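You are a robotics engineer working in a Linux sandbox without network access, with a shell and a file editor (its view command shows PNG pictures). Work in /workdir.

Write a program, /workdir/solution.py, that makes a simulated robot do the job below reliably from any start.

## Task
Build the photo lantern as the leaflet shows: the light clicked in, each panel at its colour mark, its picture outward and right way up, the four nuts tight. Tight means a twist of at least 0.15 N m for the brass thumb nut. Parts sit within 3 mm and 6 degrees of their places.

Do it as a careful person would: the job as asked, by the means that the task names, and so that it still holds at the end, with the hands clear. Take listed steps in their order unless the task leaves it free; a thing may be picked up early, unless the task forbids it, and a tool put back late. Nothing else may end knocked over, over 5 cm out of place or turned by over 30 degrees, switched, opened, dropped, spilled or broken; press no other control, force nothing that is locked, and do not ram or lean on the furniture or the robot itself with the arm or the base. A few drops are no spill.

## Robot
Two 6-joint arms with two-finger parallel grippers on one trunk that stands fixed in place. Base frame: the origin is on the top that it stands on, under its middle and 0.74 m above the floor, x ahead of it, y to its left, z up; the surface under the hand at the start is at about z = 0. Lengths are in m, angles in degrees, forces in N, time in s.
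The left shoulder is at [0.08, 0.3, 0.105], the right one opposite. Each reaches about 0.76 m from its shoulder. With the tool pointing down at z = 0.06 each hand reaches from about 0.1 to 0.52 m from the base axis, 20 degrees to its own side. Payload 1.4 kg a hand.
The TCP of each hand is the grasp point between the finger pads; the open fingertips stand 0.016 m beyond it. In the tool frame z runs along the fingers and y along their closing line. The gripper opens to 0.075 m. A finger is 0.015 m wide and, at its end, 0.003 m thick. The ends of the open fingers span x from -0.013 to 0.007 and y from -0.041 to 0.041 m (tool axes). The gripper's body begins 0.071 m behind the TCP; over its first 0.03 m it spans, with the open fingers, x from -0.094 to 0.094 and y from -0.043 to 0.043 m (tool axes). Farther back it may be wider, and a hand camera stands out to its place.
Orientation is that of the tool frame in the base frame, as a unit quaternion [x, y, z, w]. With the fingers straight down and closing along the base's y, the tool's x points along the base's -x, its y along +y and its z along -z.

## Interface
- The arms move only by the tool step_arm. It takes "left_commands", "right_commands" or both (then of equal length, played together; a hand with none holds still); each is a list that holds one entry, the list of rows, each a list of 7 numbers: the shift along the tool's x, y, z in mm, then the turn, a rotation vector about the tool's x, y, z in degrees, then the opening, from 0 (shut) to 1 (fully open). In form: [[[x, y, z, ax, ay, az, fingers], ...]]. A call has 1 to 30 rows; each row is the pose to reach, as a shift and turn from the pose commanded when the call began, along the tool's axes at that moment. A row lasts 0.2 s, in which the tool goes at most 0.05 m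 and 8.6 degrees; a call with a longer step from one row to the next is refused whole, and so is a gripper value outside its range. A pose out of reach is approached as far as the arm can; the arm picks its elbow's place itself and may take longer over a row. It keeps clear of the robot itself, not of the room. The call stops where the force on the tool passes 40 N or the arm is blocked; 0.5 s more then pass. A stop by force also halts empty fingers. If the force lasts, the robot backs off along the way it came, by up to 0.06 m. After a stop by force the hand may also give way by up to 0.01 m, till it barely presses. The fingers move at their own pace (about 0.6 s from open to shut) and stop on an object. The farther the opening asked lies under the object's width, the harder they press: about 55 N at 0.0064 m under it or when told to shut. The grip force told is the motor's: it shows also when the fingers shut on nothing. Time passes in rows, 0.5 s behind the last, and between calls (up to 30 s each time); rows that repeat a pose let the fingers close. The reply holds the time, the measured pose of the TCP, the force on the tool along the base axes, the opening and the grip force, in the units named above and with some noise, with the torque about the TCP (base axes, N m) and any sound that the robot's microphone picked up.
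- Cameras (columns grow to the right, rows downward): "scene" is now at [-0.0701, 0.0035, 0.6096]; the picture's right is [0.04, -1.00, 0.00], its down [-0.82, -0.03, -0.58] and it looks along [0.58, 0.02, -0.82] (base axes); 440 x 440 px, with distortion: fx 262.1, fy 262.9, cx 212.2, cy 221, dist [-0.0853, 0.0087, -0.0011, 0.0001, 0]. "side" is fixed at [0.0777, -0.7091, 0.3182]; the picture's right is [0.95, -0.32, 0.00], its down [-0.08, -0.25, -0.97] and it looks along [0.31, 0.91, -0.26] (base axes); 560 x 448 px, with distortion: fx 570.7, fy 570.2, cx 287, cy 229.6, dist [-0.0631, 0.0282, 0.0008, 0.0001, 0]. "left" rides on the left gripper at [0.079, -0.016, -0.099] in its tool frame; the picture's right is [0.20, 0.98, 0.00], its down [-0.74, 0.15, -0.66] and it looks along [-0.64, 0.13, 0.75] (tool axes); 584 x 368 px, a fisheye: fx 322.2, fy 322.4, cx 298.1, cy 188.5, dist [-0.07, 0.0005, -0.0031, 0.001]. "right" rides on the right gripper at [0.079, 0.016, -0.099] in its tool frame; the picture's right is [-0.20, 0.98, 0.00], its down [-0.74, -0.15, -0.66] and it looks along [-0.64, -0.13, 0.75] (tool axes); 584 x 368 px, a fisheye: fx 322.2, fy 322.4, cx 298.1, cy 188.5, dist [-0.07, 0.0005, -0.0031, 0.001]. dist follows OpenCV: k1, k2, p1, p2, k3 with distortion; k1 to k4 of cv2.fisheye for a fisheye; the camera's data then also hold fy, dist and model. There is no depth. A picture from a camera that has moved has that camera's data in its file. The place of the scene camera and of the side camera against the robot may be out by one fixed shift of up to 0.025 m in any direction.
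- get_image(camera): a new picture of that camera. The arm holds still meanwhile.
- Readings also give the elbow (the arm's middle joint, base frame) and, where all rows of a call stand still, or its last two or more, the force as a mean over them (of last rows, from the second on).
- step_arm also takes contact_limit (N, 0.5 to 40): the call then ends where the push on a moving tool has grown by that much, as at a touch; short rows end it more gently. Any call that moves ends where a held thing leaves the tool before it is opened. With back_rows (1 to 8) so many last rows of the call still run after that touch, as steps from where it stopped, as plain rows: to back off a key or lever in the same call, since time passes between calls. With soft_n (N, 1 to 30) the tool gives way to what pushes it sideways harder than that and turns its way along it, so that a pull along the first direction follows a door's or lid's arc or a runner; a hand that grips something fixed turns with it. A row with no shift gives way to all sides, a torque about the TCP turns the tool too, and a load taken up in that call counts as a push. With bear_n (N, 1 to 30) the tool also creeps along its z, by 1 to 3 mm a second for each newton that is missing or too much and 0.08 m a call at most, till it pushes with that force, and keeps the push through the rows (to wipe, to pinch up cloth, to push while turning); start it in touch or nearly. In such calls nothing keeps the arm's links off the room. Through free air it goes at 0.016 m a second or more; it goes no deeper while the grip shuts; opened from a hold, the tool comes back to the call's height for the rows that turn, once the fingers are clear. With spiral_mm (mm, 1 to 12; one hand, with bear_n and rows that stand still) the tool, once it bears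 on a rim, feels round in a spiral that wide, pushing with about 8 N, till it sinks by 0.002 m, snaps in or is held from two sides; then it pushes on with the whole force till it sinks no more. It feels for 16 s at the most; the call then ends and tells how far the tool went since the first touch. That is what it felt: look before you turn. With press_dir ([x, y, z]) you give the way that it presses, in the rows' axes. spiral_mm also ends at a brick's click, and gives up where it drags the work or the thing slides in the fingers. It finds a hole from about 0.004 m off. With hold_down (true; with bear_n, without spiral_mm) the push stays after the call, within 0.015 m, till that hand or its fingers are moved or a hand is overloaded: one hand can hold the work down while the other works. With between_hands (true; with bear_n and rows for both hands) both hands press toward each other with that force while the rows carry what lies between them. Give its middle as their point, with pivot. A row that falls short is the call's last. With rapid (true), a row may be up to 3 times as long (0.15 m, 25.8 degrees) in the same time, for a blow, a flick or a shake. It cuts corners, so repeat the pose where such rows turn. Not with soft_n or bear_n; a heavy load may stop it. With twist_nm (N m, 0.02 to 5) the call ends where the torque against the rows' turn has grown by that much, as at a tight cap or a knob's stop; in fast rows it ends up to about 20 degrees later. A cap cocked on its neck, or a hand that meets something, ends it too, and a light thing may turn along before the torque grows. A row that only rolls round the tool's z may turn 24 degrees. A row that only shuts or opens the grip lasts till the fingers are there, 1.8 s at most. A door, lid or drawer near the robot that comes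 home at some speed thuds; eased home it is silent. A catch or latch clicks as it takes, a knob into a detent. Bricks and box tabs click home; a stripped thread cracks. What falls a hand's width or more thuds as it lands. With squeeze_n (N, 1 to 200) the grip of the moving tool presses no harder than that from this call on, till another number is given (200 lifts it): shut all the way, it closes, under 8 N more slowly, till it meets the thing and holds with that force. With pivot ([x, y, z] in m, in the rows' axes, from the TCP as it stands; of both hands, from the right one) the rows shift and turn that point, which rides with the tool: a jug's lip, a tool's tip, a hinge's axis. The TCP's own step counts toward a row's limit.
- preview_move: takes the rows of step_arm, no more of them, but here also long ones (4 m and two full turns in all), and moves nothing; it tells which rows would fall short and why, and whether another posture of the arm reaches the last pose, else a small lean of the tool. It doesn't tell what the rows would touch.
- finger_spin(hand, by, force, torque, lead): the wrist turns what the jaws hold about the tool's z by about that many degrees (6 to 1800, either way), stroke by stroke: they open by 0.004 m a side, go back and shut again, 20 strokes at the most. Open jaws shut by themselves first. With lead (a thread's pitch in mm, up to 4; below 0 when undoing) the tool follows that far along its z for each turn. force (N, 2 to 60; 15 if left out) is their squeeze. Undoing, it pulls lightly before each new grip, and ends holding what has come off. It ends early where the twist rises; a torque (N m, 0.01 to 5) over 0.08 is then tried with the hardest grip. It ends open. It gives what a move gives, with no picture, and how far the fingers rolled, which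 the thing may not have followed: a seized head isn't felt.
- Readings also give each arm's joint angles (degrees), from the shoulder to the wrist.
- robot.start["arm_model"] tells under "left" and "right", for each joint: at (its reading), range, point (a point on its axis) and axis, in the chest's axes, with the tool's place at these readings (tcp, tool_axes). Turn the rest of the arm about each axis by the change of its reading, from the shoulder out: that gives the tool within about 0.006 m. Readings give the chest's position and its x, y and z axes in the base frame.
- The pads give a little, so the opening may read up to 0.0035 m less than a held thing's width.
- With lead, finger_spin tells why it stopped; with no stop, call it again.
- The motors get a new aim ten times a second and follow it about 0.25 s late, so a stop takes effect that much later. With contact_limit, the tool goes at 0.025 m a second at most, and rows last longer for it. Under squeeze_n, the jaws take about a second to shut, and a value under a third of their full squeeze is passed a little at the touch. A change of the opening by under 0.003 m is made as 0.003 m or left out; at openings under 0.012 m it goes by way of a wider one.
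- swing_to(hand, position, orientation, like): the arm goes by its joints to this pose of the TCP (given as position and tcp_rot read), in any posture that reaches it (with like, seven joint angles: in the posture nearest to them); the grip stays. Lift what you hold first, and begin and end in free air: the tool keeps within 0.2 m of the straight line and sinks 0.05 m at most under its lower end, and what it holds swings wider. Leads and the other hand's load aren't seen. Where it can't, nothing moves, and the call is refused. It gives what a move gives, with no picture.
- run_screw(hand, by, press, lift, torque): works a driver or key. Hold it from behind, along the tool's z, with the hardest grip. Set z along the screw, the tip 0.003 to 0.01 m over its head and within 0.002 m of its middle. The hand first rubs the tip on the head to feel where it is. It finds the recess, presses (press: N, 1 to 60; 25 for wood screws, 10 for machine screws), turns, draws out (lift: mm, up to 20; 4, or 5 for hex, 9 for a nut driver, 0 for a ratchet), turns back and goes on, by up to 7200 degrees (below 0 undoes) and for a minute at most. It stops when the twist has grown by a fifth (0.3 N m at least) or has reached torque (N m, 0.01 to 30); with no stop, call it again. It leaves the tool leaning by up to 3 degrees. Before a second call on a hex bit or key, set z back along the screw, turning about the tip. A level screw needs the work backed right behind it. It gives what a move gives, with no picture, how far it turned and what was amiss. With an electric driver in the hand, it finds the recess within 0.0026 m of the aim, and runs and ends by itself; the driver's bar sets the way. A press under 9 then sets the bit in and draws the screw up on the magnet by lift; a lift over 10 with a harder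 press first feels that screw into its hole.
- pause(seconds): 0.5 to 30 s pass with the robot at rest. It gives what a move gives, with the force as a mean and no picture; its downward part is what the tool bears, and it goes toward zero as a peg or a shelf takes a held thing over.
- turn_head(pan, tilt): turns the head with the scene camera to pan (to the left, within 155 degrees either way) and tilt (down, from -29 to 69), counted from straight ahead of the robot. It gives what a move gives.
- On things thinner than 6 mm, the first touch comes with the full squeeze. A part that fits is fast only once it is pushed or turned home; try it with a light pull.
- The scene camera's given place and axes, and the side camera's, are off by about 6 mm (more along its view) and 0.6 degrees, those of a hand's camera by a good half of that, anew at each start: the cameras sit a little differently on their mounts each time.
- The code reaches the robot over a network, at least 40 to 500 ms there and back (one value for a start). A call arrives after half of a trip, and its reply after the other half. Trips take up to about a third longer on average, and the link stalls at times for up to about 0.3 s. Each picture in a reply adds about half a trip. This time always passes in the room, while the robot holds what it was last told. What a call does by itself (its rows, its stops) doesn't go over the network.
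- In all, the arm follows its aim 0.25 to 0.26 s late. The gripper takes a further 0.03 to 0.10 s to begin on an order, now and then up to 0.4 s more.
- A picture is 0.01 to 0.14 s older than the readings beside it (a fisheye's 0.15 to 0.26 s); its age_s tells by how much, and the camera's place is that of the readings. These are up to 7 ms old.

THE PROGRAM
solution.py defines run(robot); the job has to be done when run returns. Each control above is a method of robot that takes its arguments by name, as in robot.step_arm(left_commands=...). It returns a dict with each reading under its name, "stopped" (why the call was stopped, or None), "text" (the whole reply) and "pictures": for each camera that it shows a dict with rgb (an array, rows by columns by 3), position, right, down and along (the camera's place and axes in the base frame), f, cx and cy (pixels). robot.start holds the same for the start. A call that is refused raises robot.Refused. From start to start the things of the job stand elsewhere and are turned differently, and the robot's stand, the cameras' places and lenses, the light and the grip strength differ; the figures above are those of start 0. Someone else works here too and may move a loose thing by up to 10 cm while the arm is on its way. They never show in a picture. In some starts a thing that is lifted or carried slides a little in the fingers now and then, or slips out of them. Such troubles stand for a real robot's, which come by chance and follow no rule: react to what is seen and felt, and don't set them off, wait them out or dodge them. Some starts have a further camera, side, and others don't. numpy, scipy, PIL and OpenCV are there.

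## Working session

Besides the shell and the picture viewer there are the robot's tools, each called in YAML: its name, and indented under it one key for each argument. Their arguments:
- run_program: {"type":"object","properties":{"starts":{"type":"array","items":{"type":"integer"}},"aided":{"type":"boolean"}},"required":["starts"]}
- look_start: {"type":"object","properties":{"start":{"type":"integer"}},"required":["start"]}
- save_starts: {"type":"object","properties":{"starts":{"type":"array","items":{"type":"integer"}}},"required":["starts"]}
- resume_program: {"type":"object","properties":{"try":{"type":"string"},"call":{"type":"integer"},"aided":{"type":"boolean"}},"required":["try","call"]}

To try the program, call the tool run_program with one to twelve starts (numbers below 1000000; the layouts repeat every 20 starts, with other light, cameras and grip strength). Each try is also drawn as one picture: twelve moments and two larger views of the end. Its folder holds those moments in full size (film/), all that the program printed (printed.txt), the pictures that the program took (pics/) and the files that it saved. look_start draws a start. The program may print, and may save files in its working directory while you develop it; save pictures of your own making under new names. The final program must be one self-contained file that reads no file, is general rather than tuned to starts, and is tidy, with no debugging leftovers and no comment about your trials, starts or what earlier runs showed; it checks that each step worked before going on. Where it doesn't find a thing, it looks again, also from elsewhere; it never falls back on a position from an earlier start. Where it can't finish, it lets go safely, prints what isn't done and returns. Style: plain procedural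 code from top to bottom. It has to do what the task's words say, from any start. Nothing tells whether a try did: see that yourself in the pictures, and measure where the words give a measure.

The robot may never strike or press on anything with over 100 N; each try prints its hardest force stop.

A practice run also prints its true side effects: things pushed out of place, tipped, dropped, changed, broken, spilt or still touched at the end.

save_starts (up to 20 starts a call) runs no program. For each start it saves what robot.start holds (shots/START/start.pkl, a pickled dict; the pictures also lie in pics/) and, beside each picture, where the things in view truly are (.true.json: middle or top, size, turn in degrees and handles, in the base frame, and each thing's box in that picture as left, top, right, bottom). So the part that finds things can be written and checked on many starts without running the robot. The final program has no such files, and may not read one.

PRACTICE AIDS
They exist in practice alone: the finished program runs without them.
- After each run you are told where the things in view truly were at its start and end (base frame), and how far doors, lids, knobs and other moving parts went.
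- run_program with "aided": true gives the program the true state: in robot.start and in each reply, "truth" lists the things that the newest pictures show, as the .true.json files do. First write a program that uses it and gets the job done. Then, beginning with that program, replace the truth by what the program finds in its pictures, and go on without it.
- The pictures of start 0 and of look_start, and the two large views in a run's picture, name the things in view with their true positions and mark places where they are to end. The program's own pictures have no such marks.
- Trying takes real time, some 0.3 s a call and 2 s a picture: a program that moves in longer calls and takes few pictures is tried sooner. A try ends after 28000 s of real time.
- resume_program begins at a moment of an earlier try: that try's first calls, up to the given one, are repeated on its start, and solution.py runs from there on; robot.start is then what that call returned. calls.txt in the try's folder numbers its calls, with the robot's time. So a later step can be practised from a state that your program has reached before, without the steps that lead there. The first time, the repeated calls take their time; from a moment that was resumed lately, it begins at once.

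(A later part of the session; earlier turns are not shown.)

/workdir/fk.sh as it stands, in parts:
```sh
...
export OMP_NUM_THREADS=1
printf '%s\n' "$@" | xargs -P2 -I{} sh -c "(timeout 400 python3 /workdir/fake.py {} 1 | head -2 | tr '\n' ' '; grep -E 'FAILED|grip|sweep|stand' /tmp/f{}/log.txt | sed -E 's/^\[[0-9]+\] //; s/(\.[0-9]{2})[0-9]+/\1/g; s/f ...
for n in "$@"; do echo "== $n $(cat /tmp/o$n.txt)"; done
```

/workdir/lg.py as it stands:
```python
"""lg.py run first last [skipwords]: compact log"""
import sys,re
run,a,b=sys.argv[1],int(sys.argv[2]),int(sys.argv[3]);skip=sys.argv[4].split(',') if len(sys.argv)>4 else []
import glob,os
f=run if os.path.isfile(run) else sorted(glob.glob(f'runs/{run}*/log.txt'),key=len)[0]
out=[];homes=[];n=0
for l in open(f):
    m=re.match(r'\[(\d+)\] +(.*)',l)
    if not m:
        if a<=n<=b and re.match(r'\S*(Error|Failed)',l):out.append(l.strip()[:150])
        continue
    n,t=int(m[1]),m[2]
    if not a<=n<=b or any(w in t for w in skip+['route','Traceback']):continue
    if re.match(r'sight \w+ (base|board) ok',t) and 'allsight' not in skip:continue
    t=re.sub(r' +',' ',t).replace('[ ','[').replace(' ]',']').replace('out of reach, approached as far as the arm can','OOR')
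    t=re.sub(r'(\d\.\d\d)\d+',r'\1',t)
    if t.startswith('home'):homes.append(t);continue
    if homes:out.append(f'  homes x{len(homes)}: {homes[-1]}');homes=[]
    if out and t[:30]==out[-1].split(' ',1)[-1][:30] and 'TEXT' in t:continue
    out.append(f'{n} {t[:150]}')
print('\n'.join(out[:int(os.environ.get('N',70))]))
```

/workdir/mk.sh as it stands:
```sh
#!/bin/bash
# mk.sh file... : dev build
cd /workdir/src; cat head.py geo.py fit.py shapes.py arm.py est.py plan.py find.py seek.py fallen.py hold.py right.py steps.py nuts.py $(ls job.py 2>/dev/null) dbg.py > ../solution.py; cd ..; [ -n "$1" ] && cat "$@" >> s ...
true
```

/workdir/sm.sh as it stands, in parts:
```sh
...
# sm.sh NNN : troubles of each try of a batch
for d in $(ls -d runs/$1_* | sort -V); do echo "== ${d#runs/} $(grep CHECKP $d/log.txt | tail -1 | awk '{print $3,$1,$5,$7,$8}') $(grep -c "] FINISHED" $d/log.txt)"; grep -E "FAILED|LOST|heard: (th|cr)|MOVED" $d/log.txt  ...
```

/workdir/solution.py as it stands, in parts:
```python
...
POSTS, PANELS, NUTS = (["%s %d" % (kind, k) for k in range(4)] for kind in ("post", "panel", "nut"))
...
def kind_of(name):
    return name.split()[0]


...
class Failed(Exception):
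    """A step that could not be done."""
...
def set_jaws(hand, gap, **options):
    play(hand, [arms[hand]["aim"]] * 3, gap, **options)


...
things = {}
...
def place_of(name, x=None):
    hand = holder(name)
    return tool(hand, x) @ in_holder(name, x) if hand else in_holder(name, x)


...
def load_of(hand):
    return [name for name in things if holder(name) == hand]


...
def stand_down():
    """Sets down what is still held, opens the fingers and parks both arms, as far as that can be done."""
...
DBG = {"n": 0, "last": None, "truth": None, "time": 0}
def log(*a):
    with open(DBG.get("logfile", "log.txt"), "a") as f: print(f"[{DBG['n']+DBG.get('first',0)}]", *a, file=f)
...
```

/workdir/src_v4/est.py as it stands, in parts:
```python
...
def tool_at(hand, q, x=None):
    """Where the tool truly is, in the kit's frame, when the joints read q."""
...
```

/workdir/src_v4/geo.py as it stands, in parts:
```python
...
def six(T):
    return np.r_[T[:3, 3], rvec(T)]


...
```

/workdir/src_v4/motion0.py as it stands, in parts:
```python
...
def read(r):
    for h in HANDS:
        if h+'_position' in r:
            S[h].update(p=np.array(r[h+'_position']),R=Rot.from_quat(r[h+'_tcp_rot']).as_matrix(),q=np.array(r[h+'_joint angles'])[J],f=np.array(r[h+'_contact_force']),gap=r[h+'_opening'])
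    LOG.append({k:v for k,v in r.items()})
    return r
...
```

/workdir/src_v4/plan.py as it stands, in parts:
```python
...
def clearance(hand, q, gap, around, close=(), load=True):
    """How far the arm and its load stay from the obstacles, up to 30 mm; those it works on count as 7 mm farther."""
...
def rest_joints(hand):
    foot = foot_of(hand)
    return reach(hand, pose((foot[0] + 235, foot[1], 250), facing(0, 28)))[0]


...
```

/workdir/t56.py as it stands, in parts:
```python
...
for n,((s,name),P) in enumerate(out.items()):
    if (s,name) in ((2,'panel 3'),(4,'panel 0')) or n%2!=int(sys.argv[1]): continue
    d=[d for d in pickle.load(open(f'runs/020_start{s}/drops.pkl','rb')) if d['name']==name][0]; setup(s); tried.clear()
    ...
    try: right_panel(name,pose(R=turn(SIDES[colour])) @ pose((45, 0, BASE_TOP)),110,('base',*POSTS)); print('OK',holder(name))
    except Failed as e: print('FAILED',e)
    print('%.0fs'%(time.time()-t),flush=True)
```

```bash
cd /workdir && cat > t57.py <<'EOF'
src=open('t56.py').read().replace("n%2!=int(sys.argv[1])","(s,name) not in ((2,'panel 1'),(4,'panel 1'))").replace("print('FAILED',e)","""
        tb=e.__traceback__
        while tb.tb_next: tb=tb.tb_next
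        L=tb.tb_frame.f_locals; h='right'; print(e, L['goal'], L['limits'][1])
        for q in L['ends']:
          print(q, six(tool_at(h,q)))
          for k,part in L['around'].items():
            c=[clearance(h,x,17,{k:part}) for x in np.linspace(q,L['goal'] if q is not L['goal'] else rest_joints(h),8)]
            if min(c)<14: print('   ',k,np.array(c).round())""")
exec(src)
EOF
OMP_NUM_THREADS=1 python3 t57.py 0 | cut -c1-200
```

```text
===== 2 panel 1 green
[0] grip panel 1 0.5542812985949657 right fingers [ 0.86 -0.18 -0.47] [ -3.75 -28.56   3.96]
[0]    make way right
the right arm found no free way [ 81.7   43.24  72.55  69.52 151.79  41.36] (array([-84.93,  -7.98,  64.08]), np.float64(6.372024198638712))
[ 81.7   43.24  72.55  69.52 151.79  41.36] [-84.93  -7.98  64.08 -46.11 113.88 -40.95]
    base [21. -3. 22. 30. 30. 30. 30. 30.]
    robot [ 8. 30. 30. 30. 30. 30. 30. 30.]
    panel 0 [30. 30. 30. 30. 30. 30.  6.  6.]
    post 2 [17. -9. 28. 30. 30. 30. 30. 30.]
    panel 1 [11. 30. 30. 30. 30. 30. 30. 30.]
[ 81.7   41.86  67.99  75.44 151.79  41.36] [-84.93  -7.98  94.08 -46.11 113.88 -40.95]
    robot [8. 8. 8. 8. 8. 8. 8. 8.]
    panel 1 [26. 23. 20. 17. 15. 13. 12. 11.]
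[ 81.7   41.34  58.63  85.32 151.79  41.36] [-84.93  -7.97 139.08 -46.11 113.88 -40.95]
    robot [8. 8. 8. 8. 8. 8. 8. 8.]
    panel 1 [30. 30. 30. 30. 27. 19. 14. 11.]
[ 82.45  35.2   56.53  85.88 155.    43.36] [-84.93  -7.98 194.08 -38.61 111.46 -32.93]
    robot [12. 11.  9.  9.  8.  8.  8.  8.]
    panel 1 [30. 30. 30. 30. 30. 29. 18. 11.]
[ 84.01  31.47  83.07  75.06 151.43  46.15] [-107.49  -52.6   104.08  -46.11  113.88  -40.95]
    robot [1. 6. 8. 8. 7. 7. 7. 8.]
    panel 1 [30. 30. 30. 30. 26. 19. 12. 11.]
[ 87.46  17.2   88.    83.14 154.62  55.04] [-125.54  -88.3   174.08  -38.61  111.46  -32.93]
    robot [-13. -15. -15.  -7.   2.   7.   6.   8.]
    panel 1 [30. 30. 30. 30. 30. 30. 22. 11.]
6s
===== 4 panel 1 green
[0] grip panel 1 0.7410067675445718 right fingers [ 0.82 -0.46 -0.34] [ -1.94 -35.59  15.59]
[0]    make way right
the right arm found no free way [ 80.05  38.18 103.42  80.04 153.05  47.05] (array([-100.4 ,  -67.24,   41.89]), np.float64(3.0566757106771583))
[ 80.05  38.18 103.42  80.04 153.05  47.05] [-100.4   -67.24   41.89  -61.74  107.98  -74.93]
    base [ 23.   6. -11.  23.  30.  30.  30.  30.]
    post 2 [ 27.  -3. -12.  24.  30.  30.  30.  30.]
    panel 1 [ 5. 17. 30. 30. 30. 30. 30. 30.]
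[ 80.05  34.37 101.74  85.51 153.05  47.05] [-100.4   -67.24   71.89  -61.74  107.98  -74.93]
    panel 1 [24. 20. 15. 11.  7.  5.  5.  5.]
5s
```

```bash
cd /workdir && cat > src/exp22.py <<'EOF'
# drop tests
import sys
_follow=follow
def follow(hand, path, jaws=None):
    load=load_of(hand); rng=DBG['rng']
    if load and len(path)>6 and sys._getframe(1).f_code.co_name=='travel' and sys._getframe(2).f_code.co_name in('bring','fit_light') and kind_of(load[0]) in DBG['drops'] and load[0] not in DBG.setdefault('dropped',[]):
        DBG['dropped'].append(load[0]); k=int(rng.uniform(.0,.9)*len(path))+1
        _follow(hand,path[:k],jaws); log('DROP',load[0],six(place_of(load[0])))
        set_jaws(hand,things[load[0]]['width']+6); set_jaws(hand,things[load[0]]['width']+6); set_jaws(hand,0)
        raise Failed('dropped')
    _follow(hand,path,jaws)
_insist=insist
def insist(name,goal,fit):
    try: _insist(name,goal,fit); log('RESULT',name,'ok')
    except Failed as e:
        log('RESULT',name,'failed',e); stand_down(); things.pop(name,None)
        if name in POSTS and 'panel' in DBG['drops']: raise
_main=main
def main(robot):
    h=int(robot.start['pictures']['scene']['rgb'].sum())%9973
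    DBG['rng']=np.random.default_rng(h); DBG['drops']=MODES[h%len(MODES)]; log('MODE',DBG['drops']); _main(robot)
MODES=[('post',),('panel',)]
def dev_steps(steps): return steps[1:9] if 'panel' in DBG['drops'] else steps[1:5]
EOF
./mk.sh src/exp22.py; python3 -c "
import pickle
print([(n,int(pickle.load(open(f'shots/{n}/start.pkl','rb'))['pictures']['scene']['rgb'].sum())%9973%2) for n in range(20)])"; python3 -m py_compile solution.py
```

```text
[(0, 0), (1, 1), (2, 1), (3, 1), (4, 0), (5, 1), (6, 1), (7, 0), (8, 0), (9, 1), (10, 1), (11, 1), (12, 0), (13, 1), (14, 0), (15, 0), (16, 1), (17, 1), (18, 1), (19, 0)]
```

run_program:
  starts: [0,4,8,1,2,10]
  aided: true

```text
start 0: the program ran to its end; ended at 1302 s after 652 calls; force stops 3, the hardest at 40 N; side effects: none; picture: runs/022_start0/film.png
truly, at the start (base frame, m): lantern post middle [0.457, 0.18, 0.056], turned -90.0 degrees; red lantern panel middle [0.425, -0.23, 0.054], turned -90.0 degrees; lantern post middle [0.395, 0.18, 0.056], turned -90.0 degrees; yellow lantern panel middle [0.359, -0.122, 0.054], turned -90.0 degrees; lantern post middle [0.457, 0.25, 0.056], turned -90.0 degrees; green lantern panel middle [0.359, -0.23, 0.054], turned -90.0 degrees; lantern post middle [0.395, 0.25, 0.056], turned -90.0 degrees; blue lantern panel middle [0.425, -0.122, 0.054], turned -90.0 degrees; lantern roof middle [0.274, 0.211, 0.028], turned -46.0 degrees; lantern puck light middle [0.469, 0.067, 0.023], turned -5.0 degrees; brass thumb nut middle [0.205, -0.065, 0.011], turned 93.0 degrees; brass thumb nut middle [0.226, -0.124, 0.019], turned -26.0 degrees; brass thumb nut middle [0.286, -0.185, 0.019], turned 178.0 degrees; brass thumb nut middle [0.267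, -0.254, 0.019], turned -90.0 degrees; lantern base middle [0.333, 0.03, 0.068], turned -90.0 degrees; lantern kit board middle [0.355, 0.03, 0.013], turned -90.0 degrees
truly, at the end (base frame, m): lantern post middle [0.288, 0.075, 0.068], turned -90.0 degrees; red lantern panel middle [0.483, -0.143, 0.012], turned -88.0 degrees; lantern post middle [0.379, 0.076, 0.068], turned -90.0 degrees; yellow lantern panel middle [0.317, -0.129, 0.023], turned -100.0 degrees; lantern post middle [0.289, -0.014, 0.068], turned -180.0 degrees; green lantern panel middle [0.331, -0.052, 0.029], turned 129.0 degrees; lantern post middle [0.379, -0.014, 0.068], turned -180.0 degrees; blue lantern panel middle [0.321, -0.086, 0.019], turned -92.0 degrees; lantern roof middle [0.274, 0.211, 0.028], turned -46.0 degrees; lantern puck light middle [0.469, 0.067, 0.023], turned -5.0 degrees; brass thumb nut middle [0.205, -0.065, 0.011], turned 93.0 degrees; brass thumb nut middle [0.225, -0.124, 0.019], turned -28.0 degrees; brass thumb nut middle [0.327, -0.204, 0.02], turned -153.0 degrees; brass thumb nut middle [0.267, -0.254, 0.019], turned -90.0 degrees; lantern base middle [0.334, 0.031, 0.068], turned -90.0 degrees; orange club t-shirt middle [0.315, -0.584, 0.033], its own corners (two of the hem, then the upper outer ends) [[0.249, -0.587, 0.002], [0.306, -0.589, 0.001], [0.343, -0.683, 0.001], [0.258, -0.506, 0.006]], the middle of its top edge [0.397, -0.59, 0.002], 20% lying open
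The lantern is built.

start 4: the program ran to its end; ended at 1249 s after 541 calls; force stops 0; side effects: none; picture: runs/022_start4/film.png
truly, at the start (base frame, m): lantern post middle [0.457, 0.13, 0.056], turned -90.0 degrees; red lantern panel middle [0.425, -0.28, 0.054], turned -90.0 degrees; lantern post middle [0.395, 0.13, 0.056], turned -90.0 degrees; yellow lantern panel middle [0.359, -0.172, 0.054], turned -90.0 degrees; lantern post middle [0.457, 0.2, 0.056], turned -90.0 degrees; green lantern panel middle [0.359, -0.28, 0.054], turned -90.0 degrees; lantern post middle [0.395, 0.2, 0.056], turned -90.0 degrees; blue lantern panel middle [0.425, -0.172, 0.054], turned -90.0 degrees; lantern roof middle [0.293, 0.128, 0.028], turned -95.0 degrees; lantern puck light middle [0.452, -0.092, 0.023], turned -6.0 degrees; brass thumb nut middle [0.223, -0.118, 0.019], turned -180.0 degrees; brass thumb nut middle [0.267, -0.196, 0.019], turned -90.0 degrees; brass thumb nut middle [0.191, -0.218, 0.009], turned 80.0 degrees; brass thumb nut middle [0.278, -0.287, 0.019], turned -70.0 degrees; lantern kit board middle [0.355, -0.02, 0.013], turned -90.0 degrees; lantern base middle [0.333, -0.02, 0.068], turned -90.0 degrees
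truly, at the end (base frame, m): lantern post middle [0.289, 0.025, 0.068], turned 180.0 degrees; red lantern panel middle [0.502, -0.392, 0.002], turned -179.0 degrees; lantern post middle [0.378, 0.025, 0.068], turned -91.0 degrees; yellow lantern panel middle [0.334, -0.066, 0.069], turned 0.0 degrees; lantern post middle [0.288, -0.065, 0.068], turned 180.0 degrees; green lantern panel middle [0.378, -0.02, 0.069], turned 90.0 degrees; lantern post middle [0.378, -0.065, 0.068], turned -180.0 degrees; blue lantern panel middle [0.333, 0.025, 0.069], turned 180.0 degrees; lantern roof middle [0.293, 0.128, 0.028], turned -94.0 degrees; lantern puck light middle [0.44, -0.065, 0.023], turned -6.0 degrees; brass thumb nut middle [0.223, -0.118, 0.019], turned -180.0 degrees; brass thumb nut middle [0.267, -0.196, 0.019], turned -90.0 degrees; brass thumb nut middle [0.191, -0.218, 0.009], turned 80.0 degrees; brass thumb nut middle [0.278, -0.287, 0.019], turned -70.0 degrees; lantern base middle [0.333, -0.02, 0.068], turned -90.0 degrees; lantern kit board middle [0.355, -0.02, 0.013], turned -90.0 degrees
The lantern is built.

start 8: the program ran to its end; ended at 1349 s after 633 calls; force stops 0; side effects: none; picture: runs/022_start8/film.png
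truly, at the start (base frame, m): lantern post middle [0.457, 0.23, 0.056], turned -90.0 degrees; red lantern panel middle [0.425, -0.18, 0.054], turned -90.0 degrees; lantern post middle [0.395, 0.23, 0.056], turned -90.0 degrees; yellow lantern panel middle [0.359, -0.072, 0.054], turned -90.0 degrees; lantern post middle [0.457, 0.3, 0.056], turned -90.0 degrees; green lantern panel middle [0.359, -0.18, 0.054], turned -90.0 degrees; lantern post middle [0.395, 0.3, 0.056], turned -90.0 degrees; blue lantern panel middle [0.425, -0.072, 0.054], turned -90.0 degrees; lantern roof middle [0.245, 0.322, 0.028], turned -153.0 degrees; lantern puck light middle [0.467, 0.037, 0.023], turned 25.0 degrees; brass thumb nut middle [0.204, -0.02, 0.011], turned -98.0 degrees; brass thumb nut middle [0.174, -0.085, 0.009], turned 48.0 degrees; brass thumb nut middle [0.204, -0.148, 0.011], turned -98.0 degrees; brass thumb nut middle [0.277, -0.192, 0.019], turned 149.0 degrees; lantern base middle [0.333, 0.08, 0.068], turned -90.0 degrees; lantern kit board middle [0.355, 0.08, 0.013], turned -90.0 degrees
truly, at the end (base frame, m): lantern post middle [0.288, 0.126, 0.068], turned -90.0 degrees; red lantern panel middle [0.287, 0.081, 0.069], turned -90.0 degrees; lantern post middle [0.378, 0.126, 0.068], turned -92.0 degrees; yellow lantern panel middle [0.329, 0.076, 0.044], turned 7.0 degrees; lantern post middle [0.288, 0.036, 0.068], turned -180.0 degrees; green lantern panel middle [0.378, 0.08, 0.069], turned 91.0 degrees; lantern post middle [0.379, 0.035, 0.068], turned -91.0 degrees; blue lantern panel middle [0.293, -0.068, 0.012], turned 138.0 degrees; lantern roof middle [0.245, 0.322, 0.028], turned -153.0 degrees; lantern puck light middle [0.467, 0.037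, 0.023], turned 25.0 degrees; brass thumb nut middle [0.204, -0.02, 0.011], turned -98.0 degrees; brass thumb nut middle [0.174, -0.085, 0.009], turned 48.0 degrees; brass thumb nut middle [0.204, -0.148, 0.011], turned -98.0 degrees; brass thumb nut middle [0.277, -0.192, 0.019], turned 149.0 degrees; lantern base middle [0.333, 0.081, 0.068], turned -90.0 degrees; orange club t-shirt middle [0.315, -0.534, 0.033], its own corners (two of the hem, then the upper outer ends) [[0.249, -0.537, 0.002], [0.306, -0.539, 0.001], [0.343, -0.633, 0.001], [0.258, -0.456, 0.006]], the middle of its top edge [0.397, -0.54, 0.002], 20% lying open
The lantern is built.

start 1: the program ran to its end; ended at 1724 s after 752 calls; force stops 0; side effects: none; picture: runs/022_start1/film.png
truly, at the start (base frame, m): lantern post middle [0.407, 0.18, 0.056], turned -90.0 degrees; red lantern panel middle [0.375, -0.23, 0.054], turned -90.0 degrees; lantern post middle [0.345, 0.18, 0.056], turned -90.0 degrees; yellow lantern panel middle [0.309, -0.122, 0.054], turned -90.0 degrees; lantern post middle [0.407, 0.25, 0.056], turned -90.0 degrees; green lantern panel middle [0.309, -0.23, 0.054], turned -90.0 degrees; lantern post middle [0.345, 0.25, 0.056], turned -90.0 degrees; blue lantern panel middle [0.375, -0.122, 0.054], turned -90.0 degrees; lantern roof middle [0.239, 0.308, 0.028], turned -66.0 degrees; lantern puck light middle [0.393, -0.022, 0.023], turned -101.0 degrees; brass thumb nut middle [0.232, -0.075, 0.019], turned 100.0 degrees; brass thumb nut middle [0.209, -0.173, 0.019], turned 111.0 degrees; brass thumb nut middle [0.129, -0.197, 0.009], turned 71.0 degrees; brass thumb nut middle [0.217, -0.254, 0.019], turned -90.0 degrees; lantern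 base middle [0.283, 0.03, 0.068], turned -90.0 degrees; lantern kit board middle [0.305, 0.03, 0.013], turned -90.0 degrees
truly, at the end (base frame, m): lantern post middle [0.238, 0.076, 0.068], turned -90.0 degrees; red lantern panel middle [0.238, 0.031, 0.069], turned -91.0 degrees; lantern post middle [0.328, 0.075, 0.068], turned -90.0 degrees; yellow lantern panel middle [0.283, -0.014, 0.069], turned 0.0 degrees; lantern post middle [0.237, -0.015, 0.068], turned 180.0 degrees; green lantern panel middle [0.328, 0.031, 0.069], turned 90.0 degrees; lantern post middle [0.328, -0.015, 0.068], turned 180.0 degrees; blue lantern panel middle [0.279, 0.03, 0.052], turned -180.0 degrees; lantern roof middle [0.239, 0.308, 0.028], turned -66.0 degrees; lantern puck light middle [0.393, -0.022, 0.023], turned -101.0 degrees; brass thumb nut middle [0.232, -0.075, 0.019], turned 101.0 degrees; brass thumb nut middle [0.208, -0.171, 0.019], turned 110.0 degrees; brass thumb nut middle [0.129, -0.197, 0.009], turned 71.0 degrees; brass thumb nut middle [0.21, -0.246, 0.019], turned -107.0 degrees; lantern base middle [0.283, 0.03, 0.068], turned -90.0 degrees; orange club t-shirt middle [0.265, -0.584, 0.033], its own corners (two of the hem, then the upper outer ends) [[0.199, -0.587, 0.002], [0.256, -0.589, 0.001], [0.293, -0.683, 0.001], [0.208, -0.506, 0.006]], the middle of its top edge [0.347, -0.59, 0.002], 20% lying open
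The lantern is built.

start 2: the program ran to its end; ended at 1124 s after 589 calls; force stops 6, the hardest at 40 N; side effects: none; picture: runs/022_start2/film.png
truly, at the start (base frame, m): lantern post middle [0.457, 0.23, 0.056], turned -90.0 degrees; red lantern panel middle [0.425, -0.18, 0.054], turned -90.0 degrees; lantern post middle [0.395, 0.23, 0.056], turned -90.0 degrees; yellow lantern panel middle [0.359, -0.072, 0.054], turned -90.0 degrees; lantern post middle [0.457, 0.3, 0.056], turned -90.0 degrees; green lantern panel middle [0.359, -0.18, 0.054], turned -90.0 degrees; lantern post middle [0.395, 0.3, 0.056], turned -90.0 degrees; blue lantern panel middle [0.425, -0.072, 0.054], turned -90.0 degrees; lantern roof middle [0.251, 0.352, 0.028], turned 65.0 degrees; lantern puck light middle [0.436, 0.077, 0.023], turned -170.0 degrees; brass thumb nut middle [0.272, -0.008, 0.019], turned -105.0 degrees; brass thumb nut middle [0.228, -0.11, 0.019], turned 38.0 degrees; brass thumb nut middle [0.178, -0.151, 0.009], turned -3.0 degrees; brass thumb nut middle [0.267, -0.204, 0.019], turned -90.0 degrees; lantern base middle [0.333, 0.08, 0.068], turned -90.0 degrees; lantern kit board middle [0.355, 0.08, 0.013], turned -90.0 degrees
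truly, at the end (base frame, m): lantern post middle [0.291, 0.135, 0.076], turned -86.0 degrees; red lantern panel middle [0.201, 0.149, 0.008], turned -177.0 degrees; lantern post middle [0.38, 0.142, 0.076], turned -86.0 degrees; yellow lantern panel middle [0.342, 0.049, 0.077], turned 4.0 degrees; lantern post middle [0.296, 0.045, 0.076], turned -177.0 degrees; green lantern panel middle [0.305, -0.134, 0.012], turned -48.0 degrees; lantern post middle [0.386, 0.052, 0.076], turned -86.0 degrees; blue lantern panel middle [0.166, -0.02, 0.002], turned -26.0 degrees; lantern roof middle [0.251, 0.352, 0.028], turned 65.0 degrees; lantern puck light middle [0.436, 0.077, 0.023], turned -170.0 degrees; brass thumb nut middle [0.272, -0.008, 0.019], turned -105.0 degrees; brass thumb nut middle [0.228, -0.11, 0.019], turned 38.0 degrees; brass thumb nut middle [0.178, -0.151, 0.009], turned -3.0 degrees; brass thumb nut middle [0.267, -0.204, 0.019], turned -90.0 degrees; orange club t-shirt middle [0.315, -0.534, 0.033], its own corners (two of the hem, then the upper outer ends) [[0.249, -0.537, 0.002], [0.306, -0.539, 0.001], [0.343, -0.633, 0.001], [0.258, -0.456, 0.006]], the middle of its top edge [0.397, -0.54, 0.002], 20% lying open; lantern base middle [0.338, 0.093, 0.076], turned -86.0 degrees
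The lantern is built.

start 10: the program ran to its end; ended at 1594 s after 809 calls; force stops 2, the hardest at 40 N; side effects: lp base tipped; picture: runs/022_start10/film.png
truly, at the start (base frame, m): lantern post middle [0.457, 0.13, 0.056], turned -90.0 degrees; red lantern panel middle [0.425, -0.28, 0.054], turned -90.0 degrees; lantern post middle [0.395, 0.13, 0.056], turned -90.0 degrees; yellow lantern panel middle [0.359, -0.172, 0.054], turned -90.0 degrees; lantern post middle [0.457, 0.2, 0.056], turned -90.0 degrees; green lantern panel middle [0.359, -0.28, 0.054], turned -90.0 degrees; lantern post middle [0.395, 0.2, 0.056], turned -90.0 degrees; blue lantern panel middle [0.425, -0.172, 0.054], turned -90.0 degrees; lantern roof middle [0.237, 0.175, 0.028], turned 68.0 degrees; lantern puck light middle [0.441, 0.003, 0.023], turned -108.0 degrees; brass thumb nut middle [0.288, -0.115, 0.019], turned 150.0 degrees; brass thumb nut middle [0.181, -0.185, 0.009], turned -62.0 degrees; brass thumb nut middle [0.236, -0.213, 0.019], turned -28.0 degrees; brass thumb nut middle [0.255, -0.297, 0.019], turned -80.0 degrees; lantern kit board middle [0.355, -0.02, 0.013], turned -90.0 degrees; lantern base middle [0.333, -0.02, 0.068], turned -90.0 degrees
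truly, at the end (base frame, m): lantern post middle [0.292, -0.126, 0.124], turned 10.0 degrees; red lantern panel middle [0.374, -0.191, 0.025], turned -89.0 degrees; lantern post middle [0.308, -0.128, 0.035], turned -169.0 degrees; yellow lantern panel middle [0.304, -0.279, 0.015], turned -2.0 degrees; lantern post middle [0.209, -0.158, 0.109], turned -165.0 degrees; green lantern panel middle [0.28, -0.256, 0.012], turned 59.0 degrees; lantern post middle [0.221, -0.144, 0.021], turned -78.0 degrees; blue lantern panel middle [0.165, -0.187, 0.002], turned 167.0 degrees; lantern roof middle [0.237, 0.175, 0.028], turned 68.0 degrees; lantern puck light middle [0.441, 0.003, 0.023], turned -108.0 degrees; brass thumb nut middle [0.157, -0.111, 0.011], turned 7.0 degrees; brass thumb nut middle [0.113, -0.163, 0.011], turned 119.0 degrees; brass thumb nut middle [0.173, -0.246, 0.009], turned -147.0 degrees; brass thumb nut middle [0.255, -0.297, 0.019], turned -80.0 degrees; orange club t-shirt middle [0.315, -0.634, 0.033], its own corners (two of the hem, then the upper outer ends) [[0.249, -0.637, 0.002], [0.306, -0.639, 0.001], [0.343, -0.733, 0.001], [0.258, -0.556, 0.006]], the middle of its top edge [0.397, -0.64, 0.002], 20% lying open; lantern kit board middle [0.355, -0.02, 0.013], turned -90.0 degrees
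The lantern is built.
```

```bash
cd /workdir; for s in 0 4 8 1 2 10; do echo "== $s"; grep -E "FAILED|RESULT panel|DROP|orient|hand over|bad gap|Trace|grip panel|inspect panel" runs/022_start$s/log.txt | sed -E "s/(\.[0-9]{2})[0-9]+/\1/g; s/ +/ /g; s/fingers.*//; s/; the commanded.*//; s/DROP (panel .) .*/DROP \1/; s/(hand over \w+ \S+).*/\1/; s/inspect panel . [0-9]+ \[(\S+).*/i\1/; s/FAILED dropped//; s/(the )?panel . ?//g; s/grip /g/; s/FAILED/F/" | cut -c1-70 | tr '\n' '|' | sed 's/RESULT/\nRESULT/g' | sed -E 's/\[([0-9]+)\] /\1 /g'; echo; done
```

```text
== 0
164 g1.0 right |185 DROP |188 |191 i0.|194 i0.|210 i0.99|210 F no way was found to hold |212 i0.99|212 F no way was found to hold |214 i1.|214 F no way was found to hold |216 i1.|216 F no way was found to hold |218 i0.99|218 F no way was found to hold |218 
RESULT failed no way was found to hold |224 g1.0 right |246 DROP |249 |263 i0.95|263 g0.67 right |277 F wasn't gripped|280 i0.83|280 g0.90 right |295 F the right arm was stopped: stopped in row 3 (right hand): the |299 i0.62|302 i0.|318 i0.87|318 g0.90 right |337 F wasn't gripped|341 i0.77|341 g0.90 right |360 F wasn't gripped|363 i0.91|363 g0.89 right |382 F wasn't gripped|382 
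RESULT failed wasn't gripped|388 g1.0 left |398 DROP |401 |415 i1.|415 g0.37 left |424 F wasn't gripped|428 i0.61|431 i0.56|446 i0.92|446 g0.24 right |465 F wasn't gripped|468 i0.93|468 g0.26 right |487 F wasn't gripped|490 i0.92|490 g0.26 right |499 F wasn't gripped|502 i1.|502 g0.25 right |508 F the right arm was stopped: stopped in row 4 (right hand): the |508 
RESULT failed the right arm was stopped: stopped in row 4 (right|515 g1.0 right |531 DROP |534 |547 i1.|547 g0.31 right |564 F the right arm was stopped: stopped in row 4 (right hand): the |567 i0.85|567 g0.30 left |584 F wasn't gripped|588 i0.98|588 g0.30 right |604 F the right arm was stopped: stopped in row 4 (right hand): the |608 i0.83|608 g1.0 right |627 F wasn't gripped|630 i0.8|630 g0.76 right |647 F wasn't gripped|647 
RESULT failed wasn't gripped|
== 4
151 g1.0 right |161 DROP |164 |166 i1.|166 g1.0 right |214 
RESULT ok|217 g1.0 right |239 DROP |242 |257 i0.|260 i0.52|271 i0.79|271 g1.0 right |274 F wasn't where it had been|276 i0.8|276 g0.90 right |279 F wasn't where it had been|282 i0.|285 i0.81|285 g1.0 left |288 F wasn't where it had been|291 i0.65|294 i0.55|308 i0.96|308 g0.47 right |325 orient [0. 0.2 0.18 0. ]|333 orient [0.96 0.2 0.18 0.72]|333 hand over right 0.4|333 hand over right 1.0|345 hand over left 1.0|391 
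RESULT ok|394 g1.0 left |405 DROP |408 |421 i1.|421 g0.53 right |430 F wasn't gripped|432 i0.78|432 g0.78 right |448 orient [0. 0. 0.07 0. ]|456 orient [0. 0. 0.07 0.97]|456 hand over right 1.0|497 
RESULT ok|500 g1.0 right |511 DROP |514 |528 i0.97|528 F no way was found to hold |530 i1.|530 F no way was found to hold |532 i0.94|532 F no way was found to hold |534 i0.92|534 F no way was found to hold |536 i0.93|536 F no way was found to hold |536 
RESULT failed no way was found to hold |
== 8
167 g0.73 right |193 DROP |196 |210 i1.|210 F no way was found to hold |212 i1.|212 F no way was found to hold |214 i1.|214 F no way was found to hold |216 i1.|216 F no way was found to hold |218 i1.|218 F no way was found to hold |218 
RESULT failed no way was found to hold |224 g1.0 right |249 DROP |252 |267 i0.98|267 g0.53 right |286 F wasn't gripped|288 i0.97|288 g0.70 left |312 orient [0. 0. 0. 0.01]|321 orient [0. 0.73 0.96 0.01]|321 hand over left 0.4|321 hand over left 1.0|339 hand over right 1.0|386 
RESULT ok|389 g1.0 left |399 DROP |402 |418 i0.7|418 g0.98 left |426 F wasn't gripped|428 i0.62|432 i0.5|446 i0.73|446 g0.63 right |459 bad gap 0.0|461 F wasn't gripped|464 i0.69|468 i0.83|468 g0.39 right |476 bad gap 0.0|478 F wasn't gripped|481 i0.68|485 i0.73|485 g0.30 right |493 bad gap 0.0|495 F wasn't gripped|498 i0.58|502 i0.66|516 i0.62|516 g0.52 right |519 F wasn't where it had been|519 
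RESULT failed wasn't where it had been|525 g1.0 right |536 DROP |539 |554 i0.98|554 g0.93 left |577 orient [0. 0. 0. 0.24]|586 orient [0. 0.66 0.26 0.24]|586 hand over left 1.0|629 
RESULT ok|
== 1
154 g1.0 right |175 DROP |178 |194 i0.71|194 F no way was found to hold |196 i0.54|200 i0.7|200 g0.22 left |203 F wasn't where it had been|205 i0.74|205 g0.31 left |207 F wasn't where it had been|209 i0.71|209 g0.34 left |211 F wasn't where it had been|213 i0.82|213 g0.60 left |216 F wasn't where it had been|216 
RESULT failed wasn't where it had been|221 g1.0 right |238 F the right arm was stopped: stopped in row 12 (right hand): the|248 i0.98|248 g0.67 right |267 F wasn't gripped|271 i1.|271 g0.69 right |288 orient [0. 0. 0. 0.]|296 orient [0. 0.12 0.05 0. ]|304 orient [0.73 0.12 0.05 0.97]|304 hand over right 1.0|322 DROP |325 |338 i0.97|338 g0.90 right |361 orient [0. 0. 0. 0.]|369 orient [0. 0. 0. 0.]|377 orient [0. 0.08 0.07 0. ]|385 orient [0.97 0.08 0.07 0.74]|385 hand over right 0.4|385 hand over right 1.0|396 hand over left 1.0|441 
RESULT ok|444 g1.0 left |457 DROP |460 |474 i1.|474 g0.97 right |491 orient [0. 0. 0. 0.]|501 orient [0. 0. 0.96 0. ]|501 hand over right 0.4|501 hand over right 1.0|512 hand over left 1.0|555 
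RESULT ok|558 g1.0 right |569 DROP |572 |585 i1.|585 g0.90 left |601 orient [0. 0.02 0. 0. ]|609 orient [0.13 0.02 0. 0.67]|609 hand over left 1.0|649 F stuck on its way down|686 F stuck on its way down|715 F stuck on its way down|749 
RESULT ok|
== 2
158 g0.73 right |184 DROP |187 |200 i0.98|200 g0.24 right |216 F wasn't gripped|219 i0.98|219 F no way was found to hold |222 i0.92|222 F no way was found to hold |225 i1.|225 F no way was found to hold |228 i1.|228 F no way was found to hold |228 
RESULT failed no way was found to hold |234 g1.0 right |254 DROP |257 |260 i0.56|263 i0.|278 i0.98|278 g0.26 right |284 F the right arm was stopped: stopped in row 4 (right hand): the |287 i0.97|287 g0.25 right |298 F wasn't gripped|301 i1.|301 g0.28 right |306 F the right arm was stopped: stopped in row 4 (right hand): the |310 i1.|310 g0.29 left |323 F the left arm was stopped: stopped in row 4 (left hand): the fo|327 i0.72|327 g0.27 right |336 F wasn't gripped|336 
RESULT failed wasn't gripped|342 g1.0 left |351 DROP |354 |369 i0.98|369 g0.30 right |383 F wasn't gripped|385 i0.|388 i0.|402 i1.|402 g1.0 right |418 orient [0. 0. 0. 0.96]|418 hand over right 0.4|418 hand over right 1.0|431 hand over left 1.0|470 
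RESULT ok|473 g1.0 right |484 DROP |487 |500 i1.|500 g0.26 left |515 F wasn't gripped|517 i1.|517 g0.26 right |530 F the right arm was stopped: stopped in row 4 (right hand): the |534 i0.99|534 g0.27 left |549 F wasn't gripped|551 i0.95|551 g0.18 right |565 F the right arm was stopped: stopped in row 4 (right hand): the |569 i1.|569 g0.25 right |582 F the right arm was stopped: stopped in row 3 (right hand): the |582 
RESULT failed the right arm was stopped: stopped in row 3 (right|
== 10
166 g1.0 right |177 DROP |180 |195 i0.77|195 F no way was found to hold |198 i0.79|198 F no way was found to hold |200 i0.76|200 F no way was found to hold |203 i0.85|203 g0.94 left |211 F wasn't gripped|218 i0.|221 i0.53|238 i0.94|238 g0.22 right |245 F the right arm was stopped: stopped in row 3 (right hand): the |245 
RESULT failed the right arm was stopped: stopped in row 3 (right|250 g1.0 right |271 DROP |274 |287 i1.|287 g0.28 right |306 F wasn't gripped|308 i0.|311 i0.|327 i1.|327 g0.26 right |339 F the right arm was stopped: stopped in row 3 (right hand): the |343 i0.65|346 i1.|346 g0.27 left |354 F wasn't gripped|358 i1.|358 g0.30 right |377 F wasn't gripped|380 i0.96|380 g0.24 right |389 F wasn't gripped|389 
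RESULT failed wasn't gripped|395 g1.0 left |398 F wasn't where it had been|402 i0.55|405 i0.53|420 i1.|420 g1.0 right |436 orient [0.17 0. 0. 0.03]|444 orient [0.17 0.94 0. 0.03]|444 hand over right 0.4|444 hand over right 1.0|455 hand over left 1.0|470 DROP |473 |519 F didn't go into its slots|565 F didn't go into its slots|610 F didn't go into its slots|659 F didn't go into its slots|659 
RESULT failed didn't go into its slots|673 g1.0 right |684 DROP |687 |701 i0.79|701 g1.0 left |710 F wasn't gripped|714 i0.|717 i0.|731 i0.67|731 g1.0 right |741 F the right arm was stopped: stopped in row 3 (right hand): the |743 i0.98|743 g1.0 right |746 F wasn't where it had been|748 i0.53|751 i0.|767 i0.98|767 g1.0 right |783 F wasn't gripped|785 i0.54|788 i1.|788 g1.0 left |804 F wasn't gripped|804 
RESULT failed wasn't gripped|
```

```bash
cd /workdir && N=60 python3 lg.py 022_start0 263 382 "sight ,retake,CHECKP,watch,route,inspect,fallen,spots,scene" | cut -c1-150; N=40 python3 lg.py 022_start10 238 246 "retake,CHECKP,watch,spots,scene" | cut -c1-200
```

```text
263 grip panel 2 0.67 right fingers [0.56 0.5 -0.66] [-5.3 -26. 3.7]
271 MOVED panel 2 [-0.73 5.32 1.66 -0.15 -7.23 -6.04]
271 arrived [-10.35 -2.96 -15.66 -1.35 -7.18 -0.46]
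277 FAILED the panel 2 wasn't gripped
280 grip panel 2 0.90 right fingers [0.49 0.52 -0.7] [-5.3 26. 3.7]
288 MOVED panel 2 [0.47 1.77 1.71 1.25 0.02 -0.17]
288 arrived [0.9 3.72 1.04 0.12 -0.46 -1.41]
293 arrived [0.87 0.42 0.81 0.16 -0.29 0.14]
294 TEXT ['stopped in row 3 (right hand): the held thing left the tool; the commanded pose is now the measured one']
295 took up aim [0.04 0.05 -0.04 -0. -0.02 -0.06]
295 FAILED the right arm was stopped: stopped in row 3 (right hand): the held thing left the tool; the commanded pose is now the measured one
295 come clear right
318 grip panel 2 0.90 right fingers [0.61 0.34 -0.71] [-5.3 -22. 3.7]
326 MOVED panel 2 [0.85 0.44 5.04 -6.1 -1.3 -0.65]
326 arrived [7.68 -2.92 -8.06 -1.27 -0.85 5.49]
331 MOVED panel 2 [0.72 1.59 1.94 -1.66 6.37 4.85]
331 arrived [1.85 -3.57 -7.39 -1.8 9.37 1.3]
337 FAILED the panel 2 wasn't gripped
341 grip panel 2 0.90 right fingers [0.58 0.44 -0.69] [-5.3 -26. 3.7]
349 MOVED panel 2 [0.15 2.92 -0.41 1.85 1.29 0.78]
349 arrived [-5.53 0.34 -8.47 -1.09 2.86 -1.55]
354 MOVED panel 2 [0.77 -2.11 2.58 -2.51 0.51 -1.17]
354 arrived [4.31 -1.81 -6.87 -1.55 0.26 2.87]
359 MOVED panel 2 [0.09 1.93 4.02 -2.06 2.63 0.82]
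359 arrived [2.61 2. -6.27 -1.77 3.38 1.95]
360 FAILED the panel 2 wasn't gripped
363 grip panel 2 0.89 right fingers [0.55 0.47 -0.69] [-5.3 -2. 3.7]
371 MOVED panel 2 [0.85 2.81 2.85 1.13 2.34 0.93]
371 arrived [-1.17 2.05 -6.66 -1.82 3.34 -1.45]
376 MOVED panel 2 [0.13 0.52 1.88 0.81 1.01 -0.47]
376 arrived [0.3 2.04 -5.23 -1.4 0.52 -0.94]
382 FAILED the panel 2 wasn't gripped
382 RESULT panel 2 failed the panel 2 wasn't gripped
238 inspect panel 0 0 [0.94 0.94 0.94 0.94]
238 sight r panel 0 ok 0.94 46 z2=5.8 [-0. 8.7 2.4 1.7 0.8 -2.7]
238 grip panel 0 0.22 right fingers [0.71 0.64 -0.3] [-1.94 -35.12 48.72]
243 sight r board BAD 0.06 2 z2=2.3 [1. 0.1 0.3 0. -0.2 -0.1]
243 sight r base BAD 0.16 8 z2=2.0 [-0.7 0.4 -0. 0. -0. -0.]
243 sight r panel 0 BAD 0.27 9 z2=13.2 [0.3 -6.4 -0.7 -1.8 1.2 -2.4]
243 sight r panel 0 ok 0.74 25 z2=10.0 [0.4 -6.6 -2.2 -7.9 1.8 -3.9]
243 MOVED panel 0 [0.37 -6.57 -2.21 -7.9 1.81 -3.86]
243 sight r panel 0 ok 0.74 25 z2=0.1 [0. 0.1 -0.1 -0.3 -0. -0.1]
244 TEXT ['stops so far: 1', 'stopped in row 3 (right hand): the arm was blocked (hand on something outside); the commanded pose is now the measured one']
245 took up aim [-0.08 -0.05 -0. -0.33 0. -0.19]
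245 FAILED the right arm was stopped: stopped in row 3 (right hand): the arm was blocked (hand on something outside); the commanded pose is now the measur
245 RESULT panel 0 failed the right arm was stopped: stopped in row 3 (right hand): the arm was blocked (hand on something outside); the commanded pose is
246 TEXT ['stops so far: 1']
```

View /workdir/runs/022_start0/film.png

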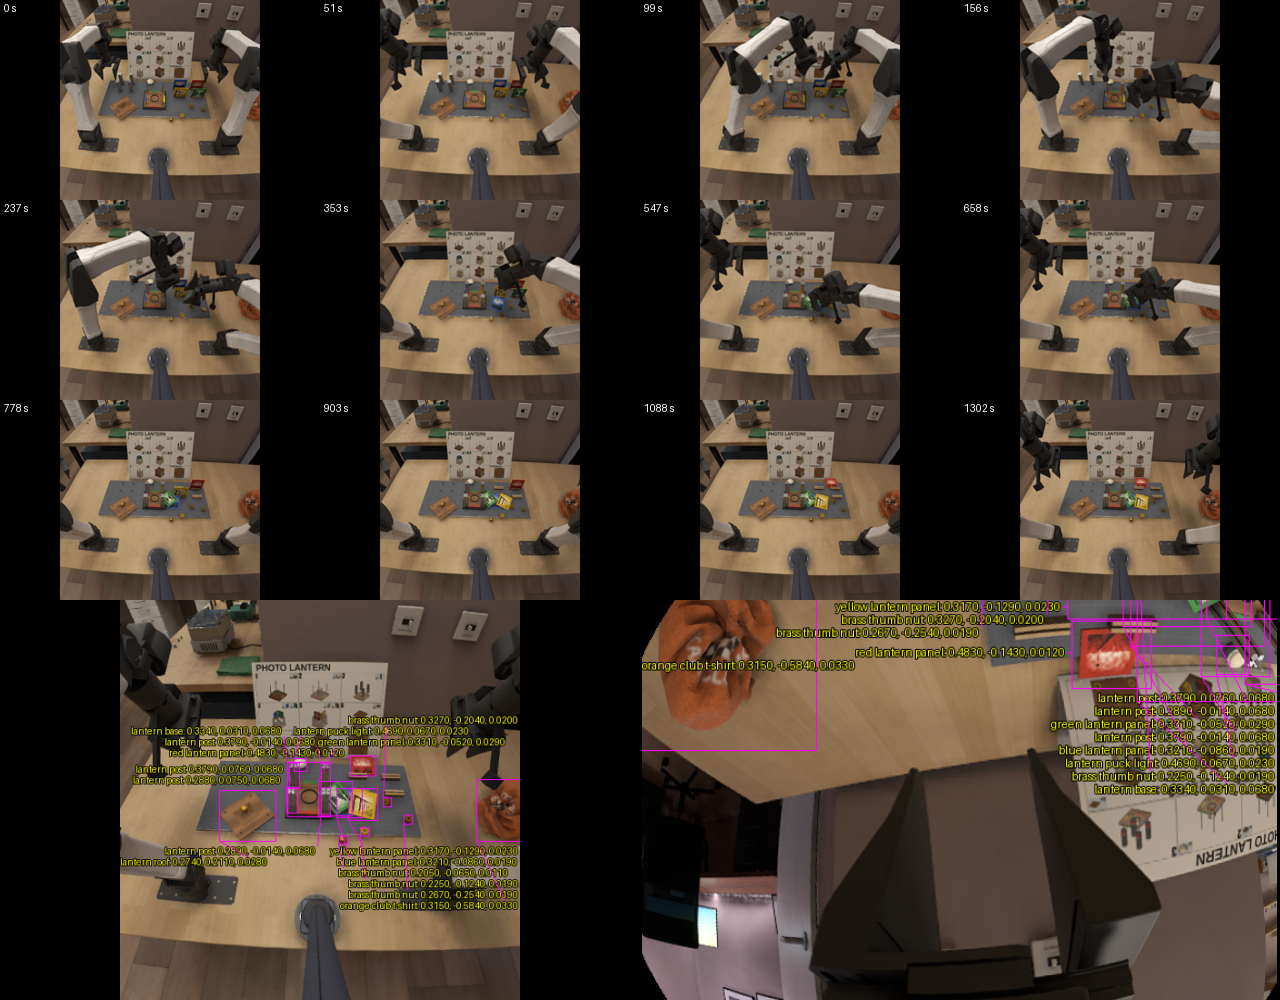

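```bash
cd /workdir && sed -i "s/^MODES=.*/MODES=[('light','post')]/; s/else steps\[1:5\]/else steps if 'nut' in DBG['drops'] else steps[:5]/" src/exp22.py && sed -i "s/if name in POSTS and 'panel' in DBG\['drops'\]: raise/if name not in NUTS and 'post' not in DBG['drops'] and kind_of(name) not in DBG['drops'] or name=='roof': raise/" src/exp22.py && ./mk.sh src/exp22.py && python3 -m py_compile solution.py
cat > ds.sh <<'EOF'
#!/bin/bash
# ds.sh NNN : digest of drop tests
for d in $(ls -d runs/$1_* | sort -V); do echo "== ${d#runs/}"; grep -E "FAILED|RESULT|DROP|orient|hand over|bad gap|Error|\] grip |inspect" $d/log.txt | awk '/DROP/{on=1} on||/FAILED|failed|Error/{print} /RESULT/{on=0}' | sed -E "s/(\.[0-9]{2})[0-9]+/\1/g; s/ +/ /g; s/fingers.*//; s/; the commanded.*//; s/stopped in row.*hand\): //; s/DROP (\w+).*/DROP \1/; s/(hand over \w+ \S+).*/\1/; s/^\S+ inspect \w+ (. )?[0-9]+ \[(\S+).*/i\2/; s/.*FAILED dropped//; s/(the )?(panel|post|nut) [0-9] ?//g; s/grip /g/; s/FAILED/F/; s/(RESULT failed).*/\1/" | grep . | cut -c1-70 | tr '\n' '|' | sed -E 's/(RESULT [^|]*)\|/\1\n/g; s/\[([0-9]+)\] /\1 /g'; echo; done
EOF
chmod +x ds.sh
```

```text
(no output)
```

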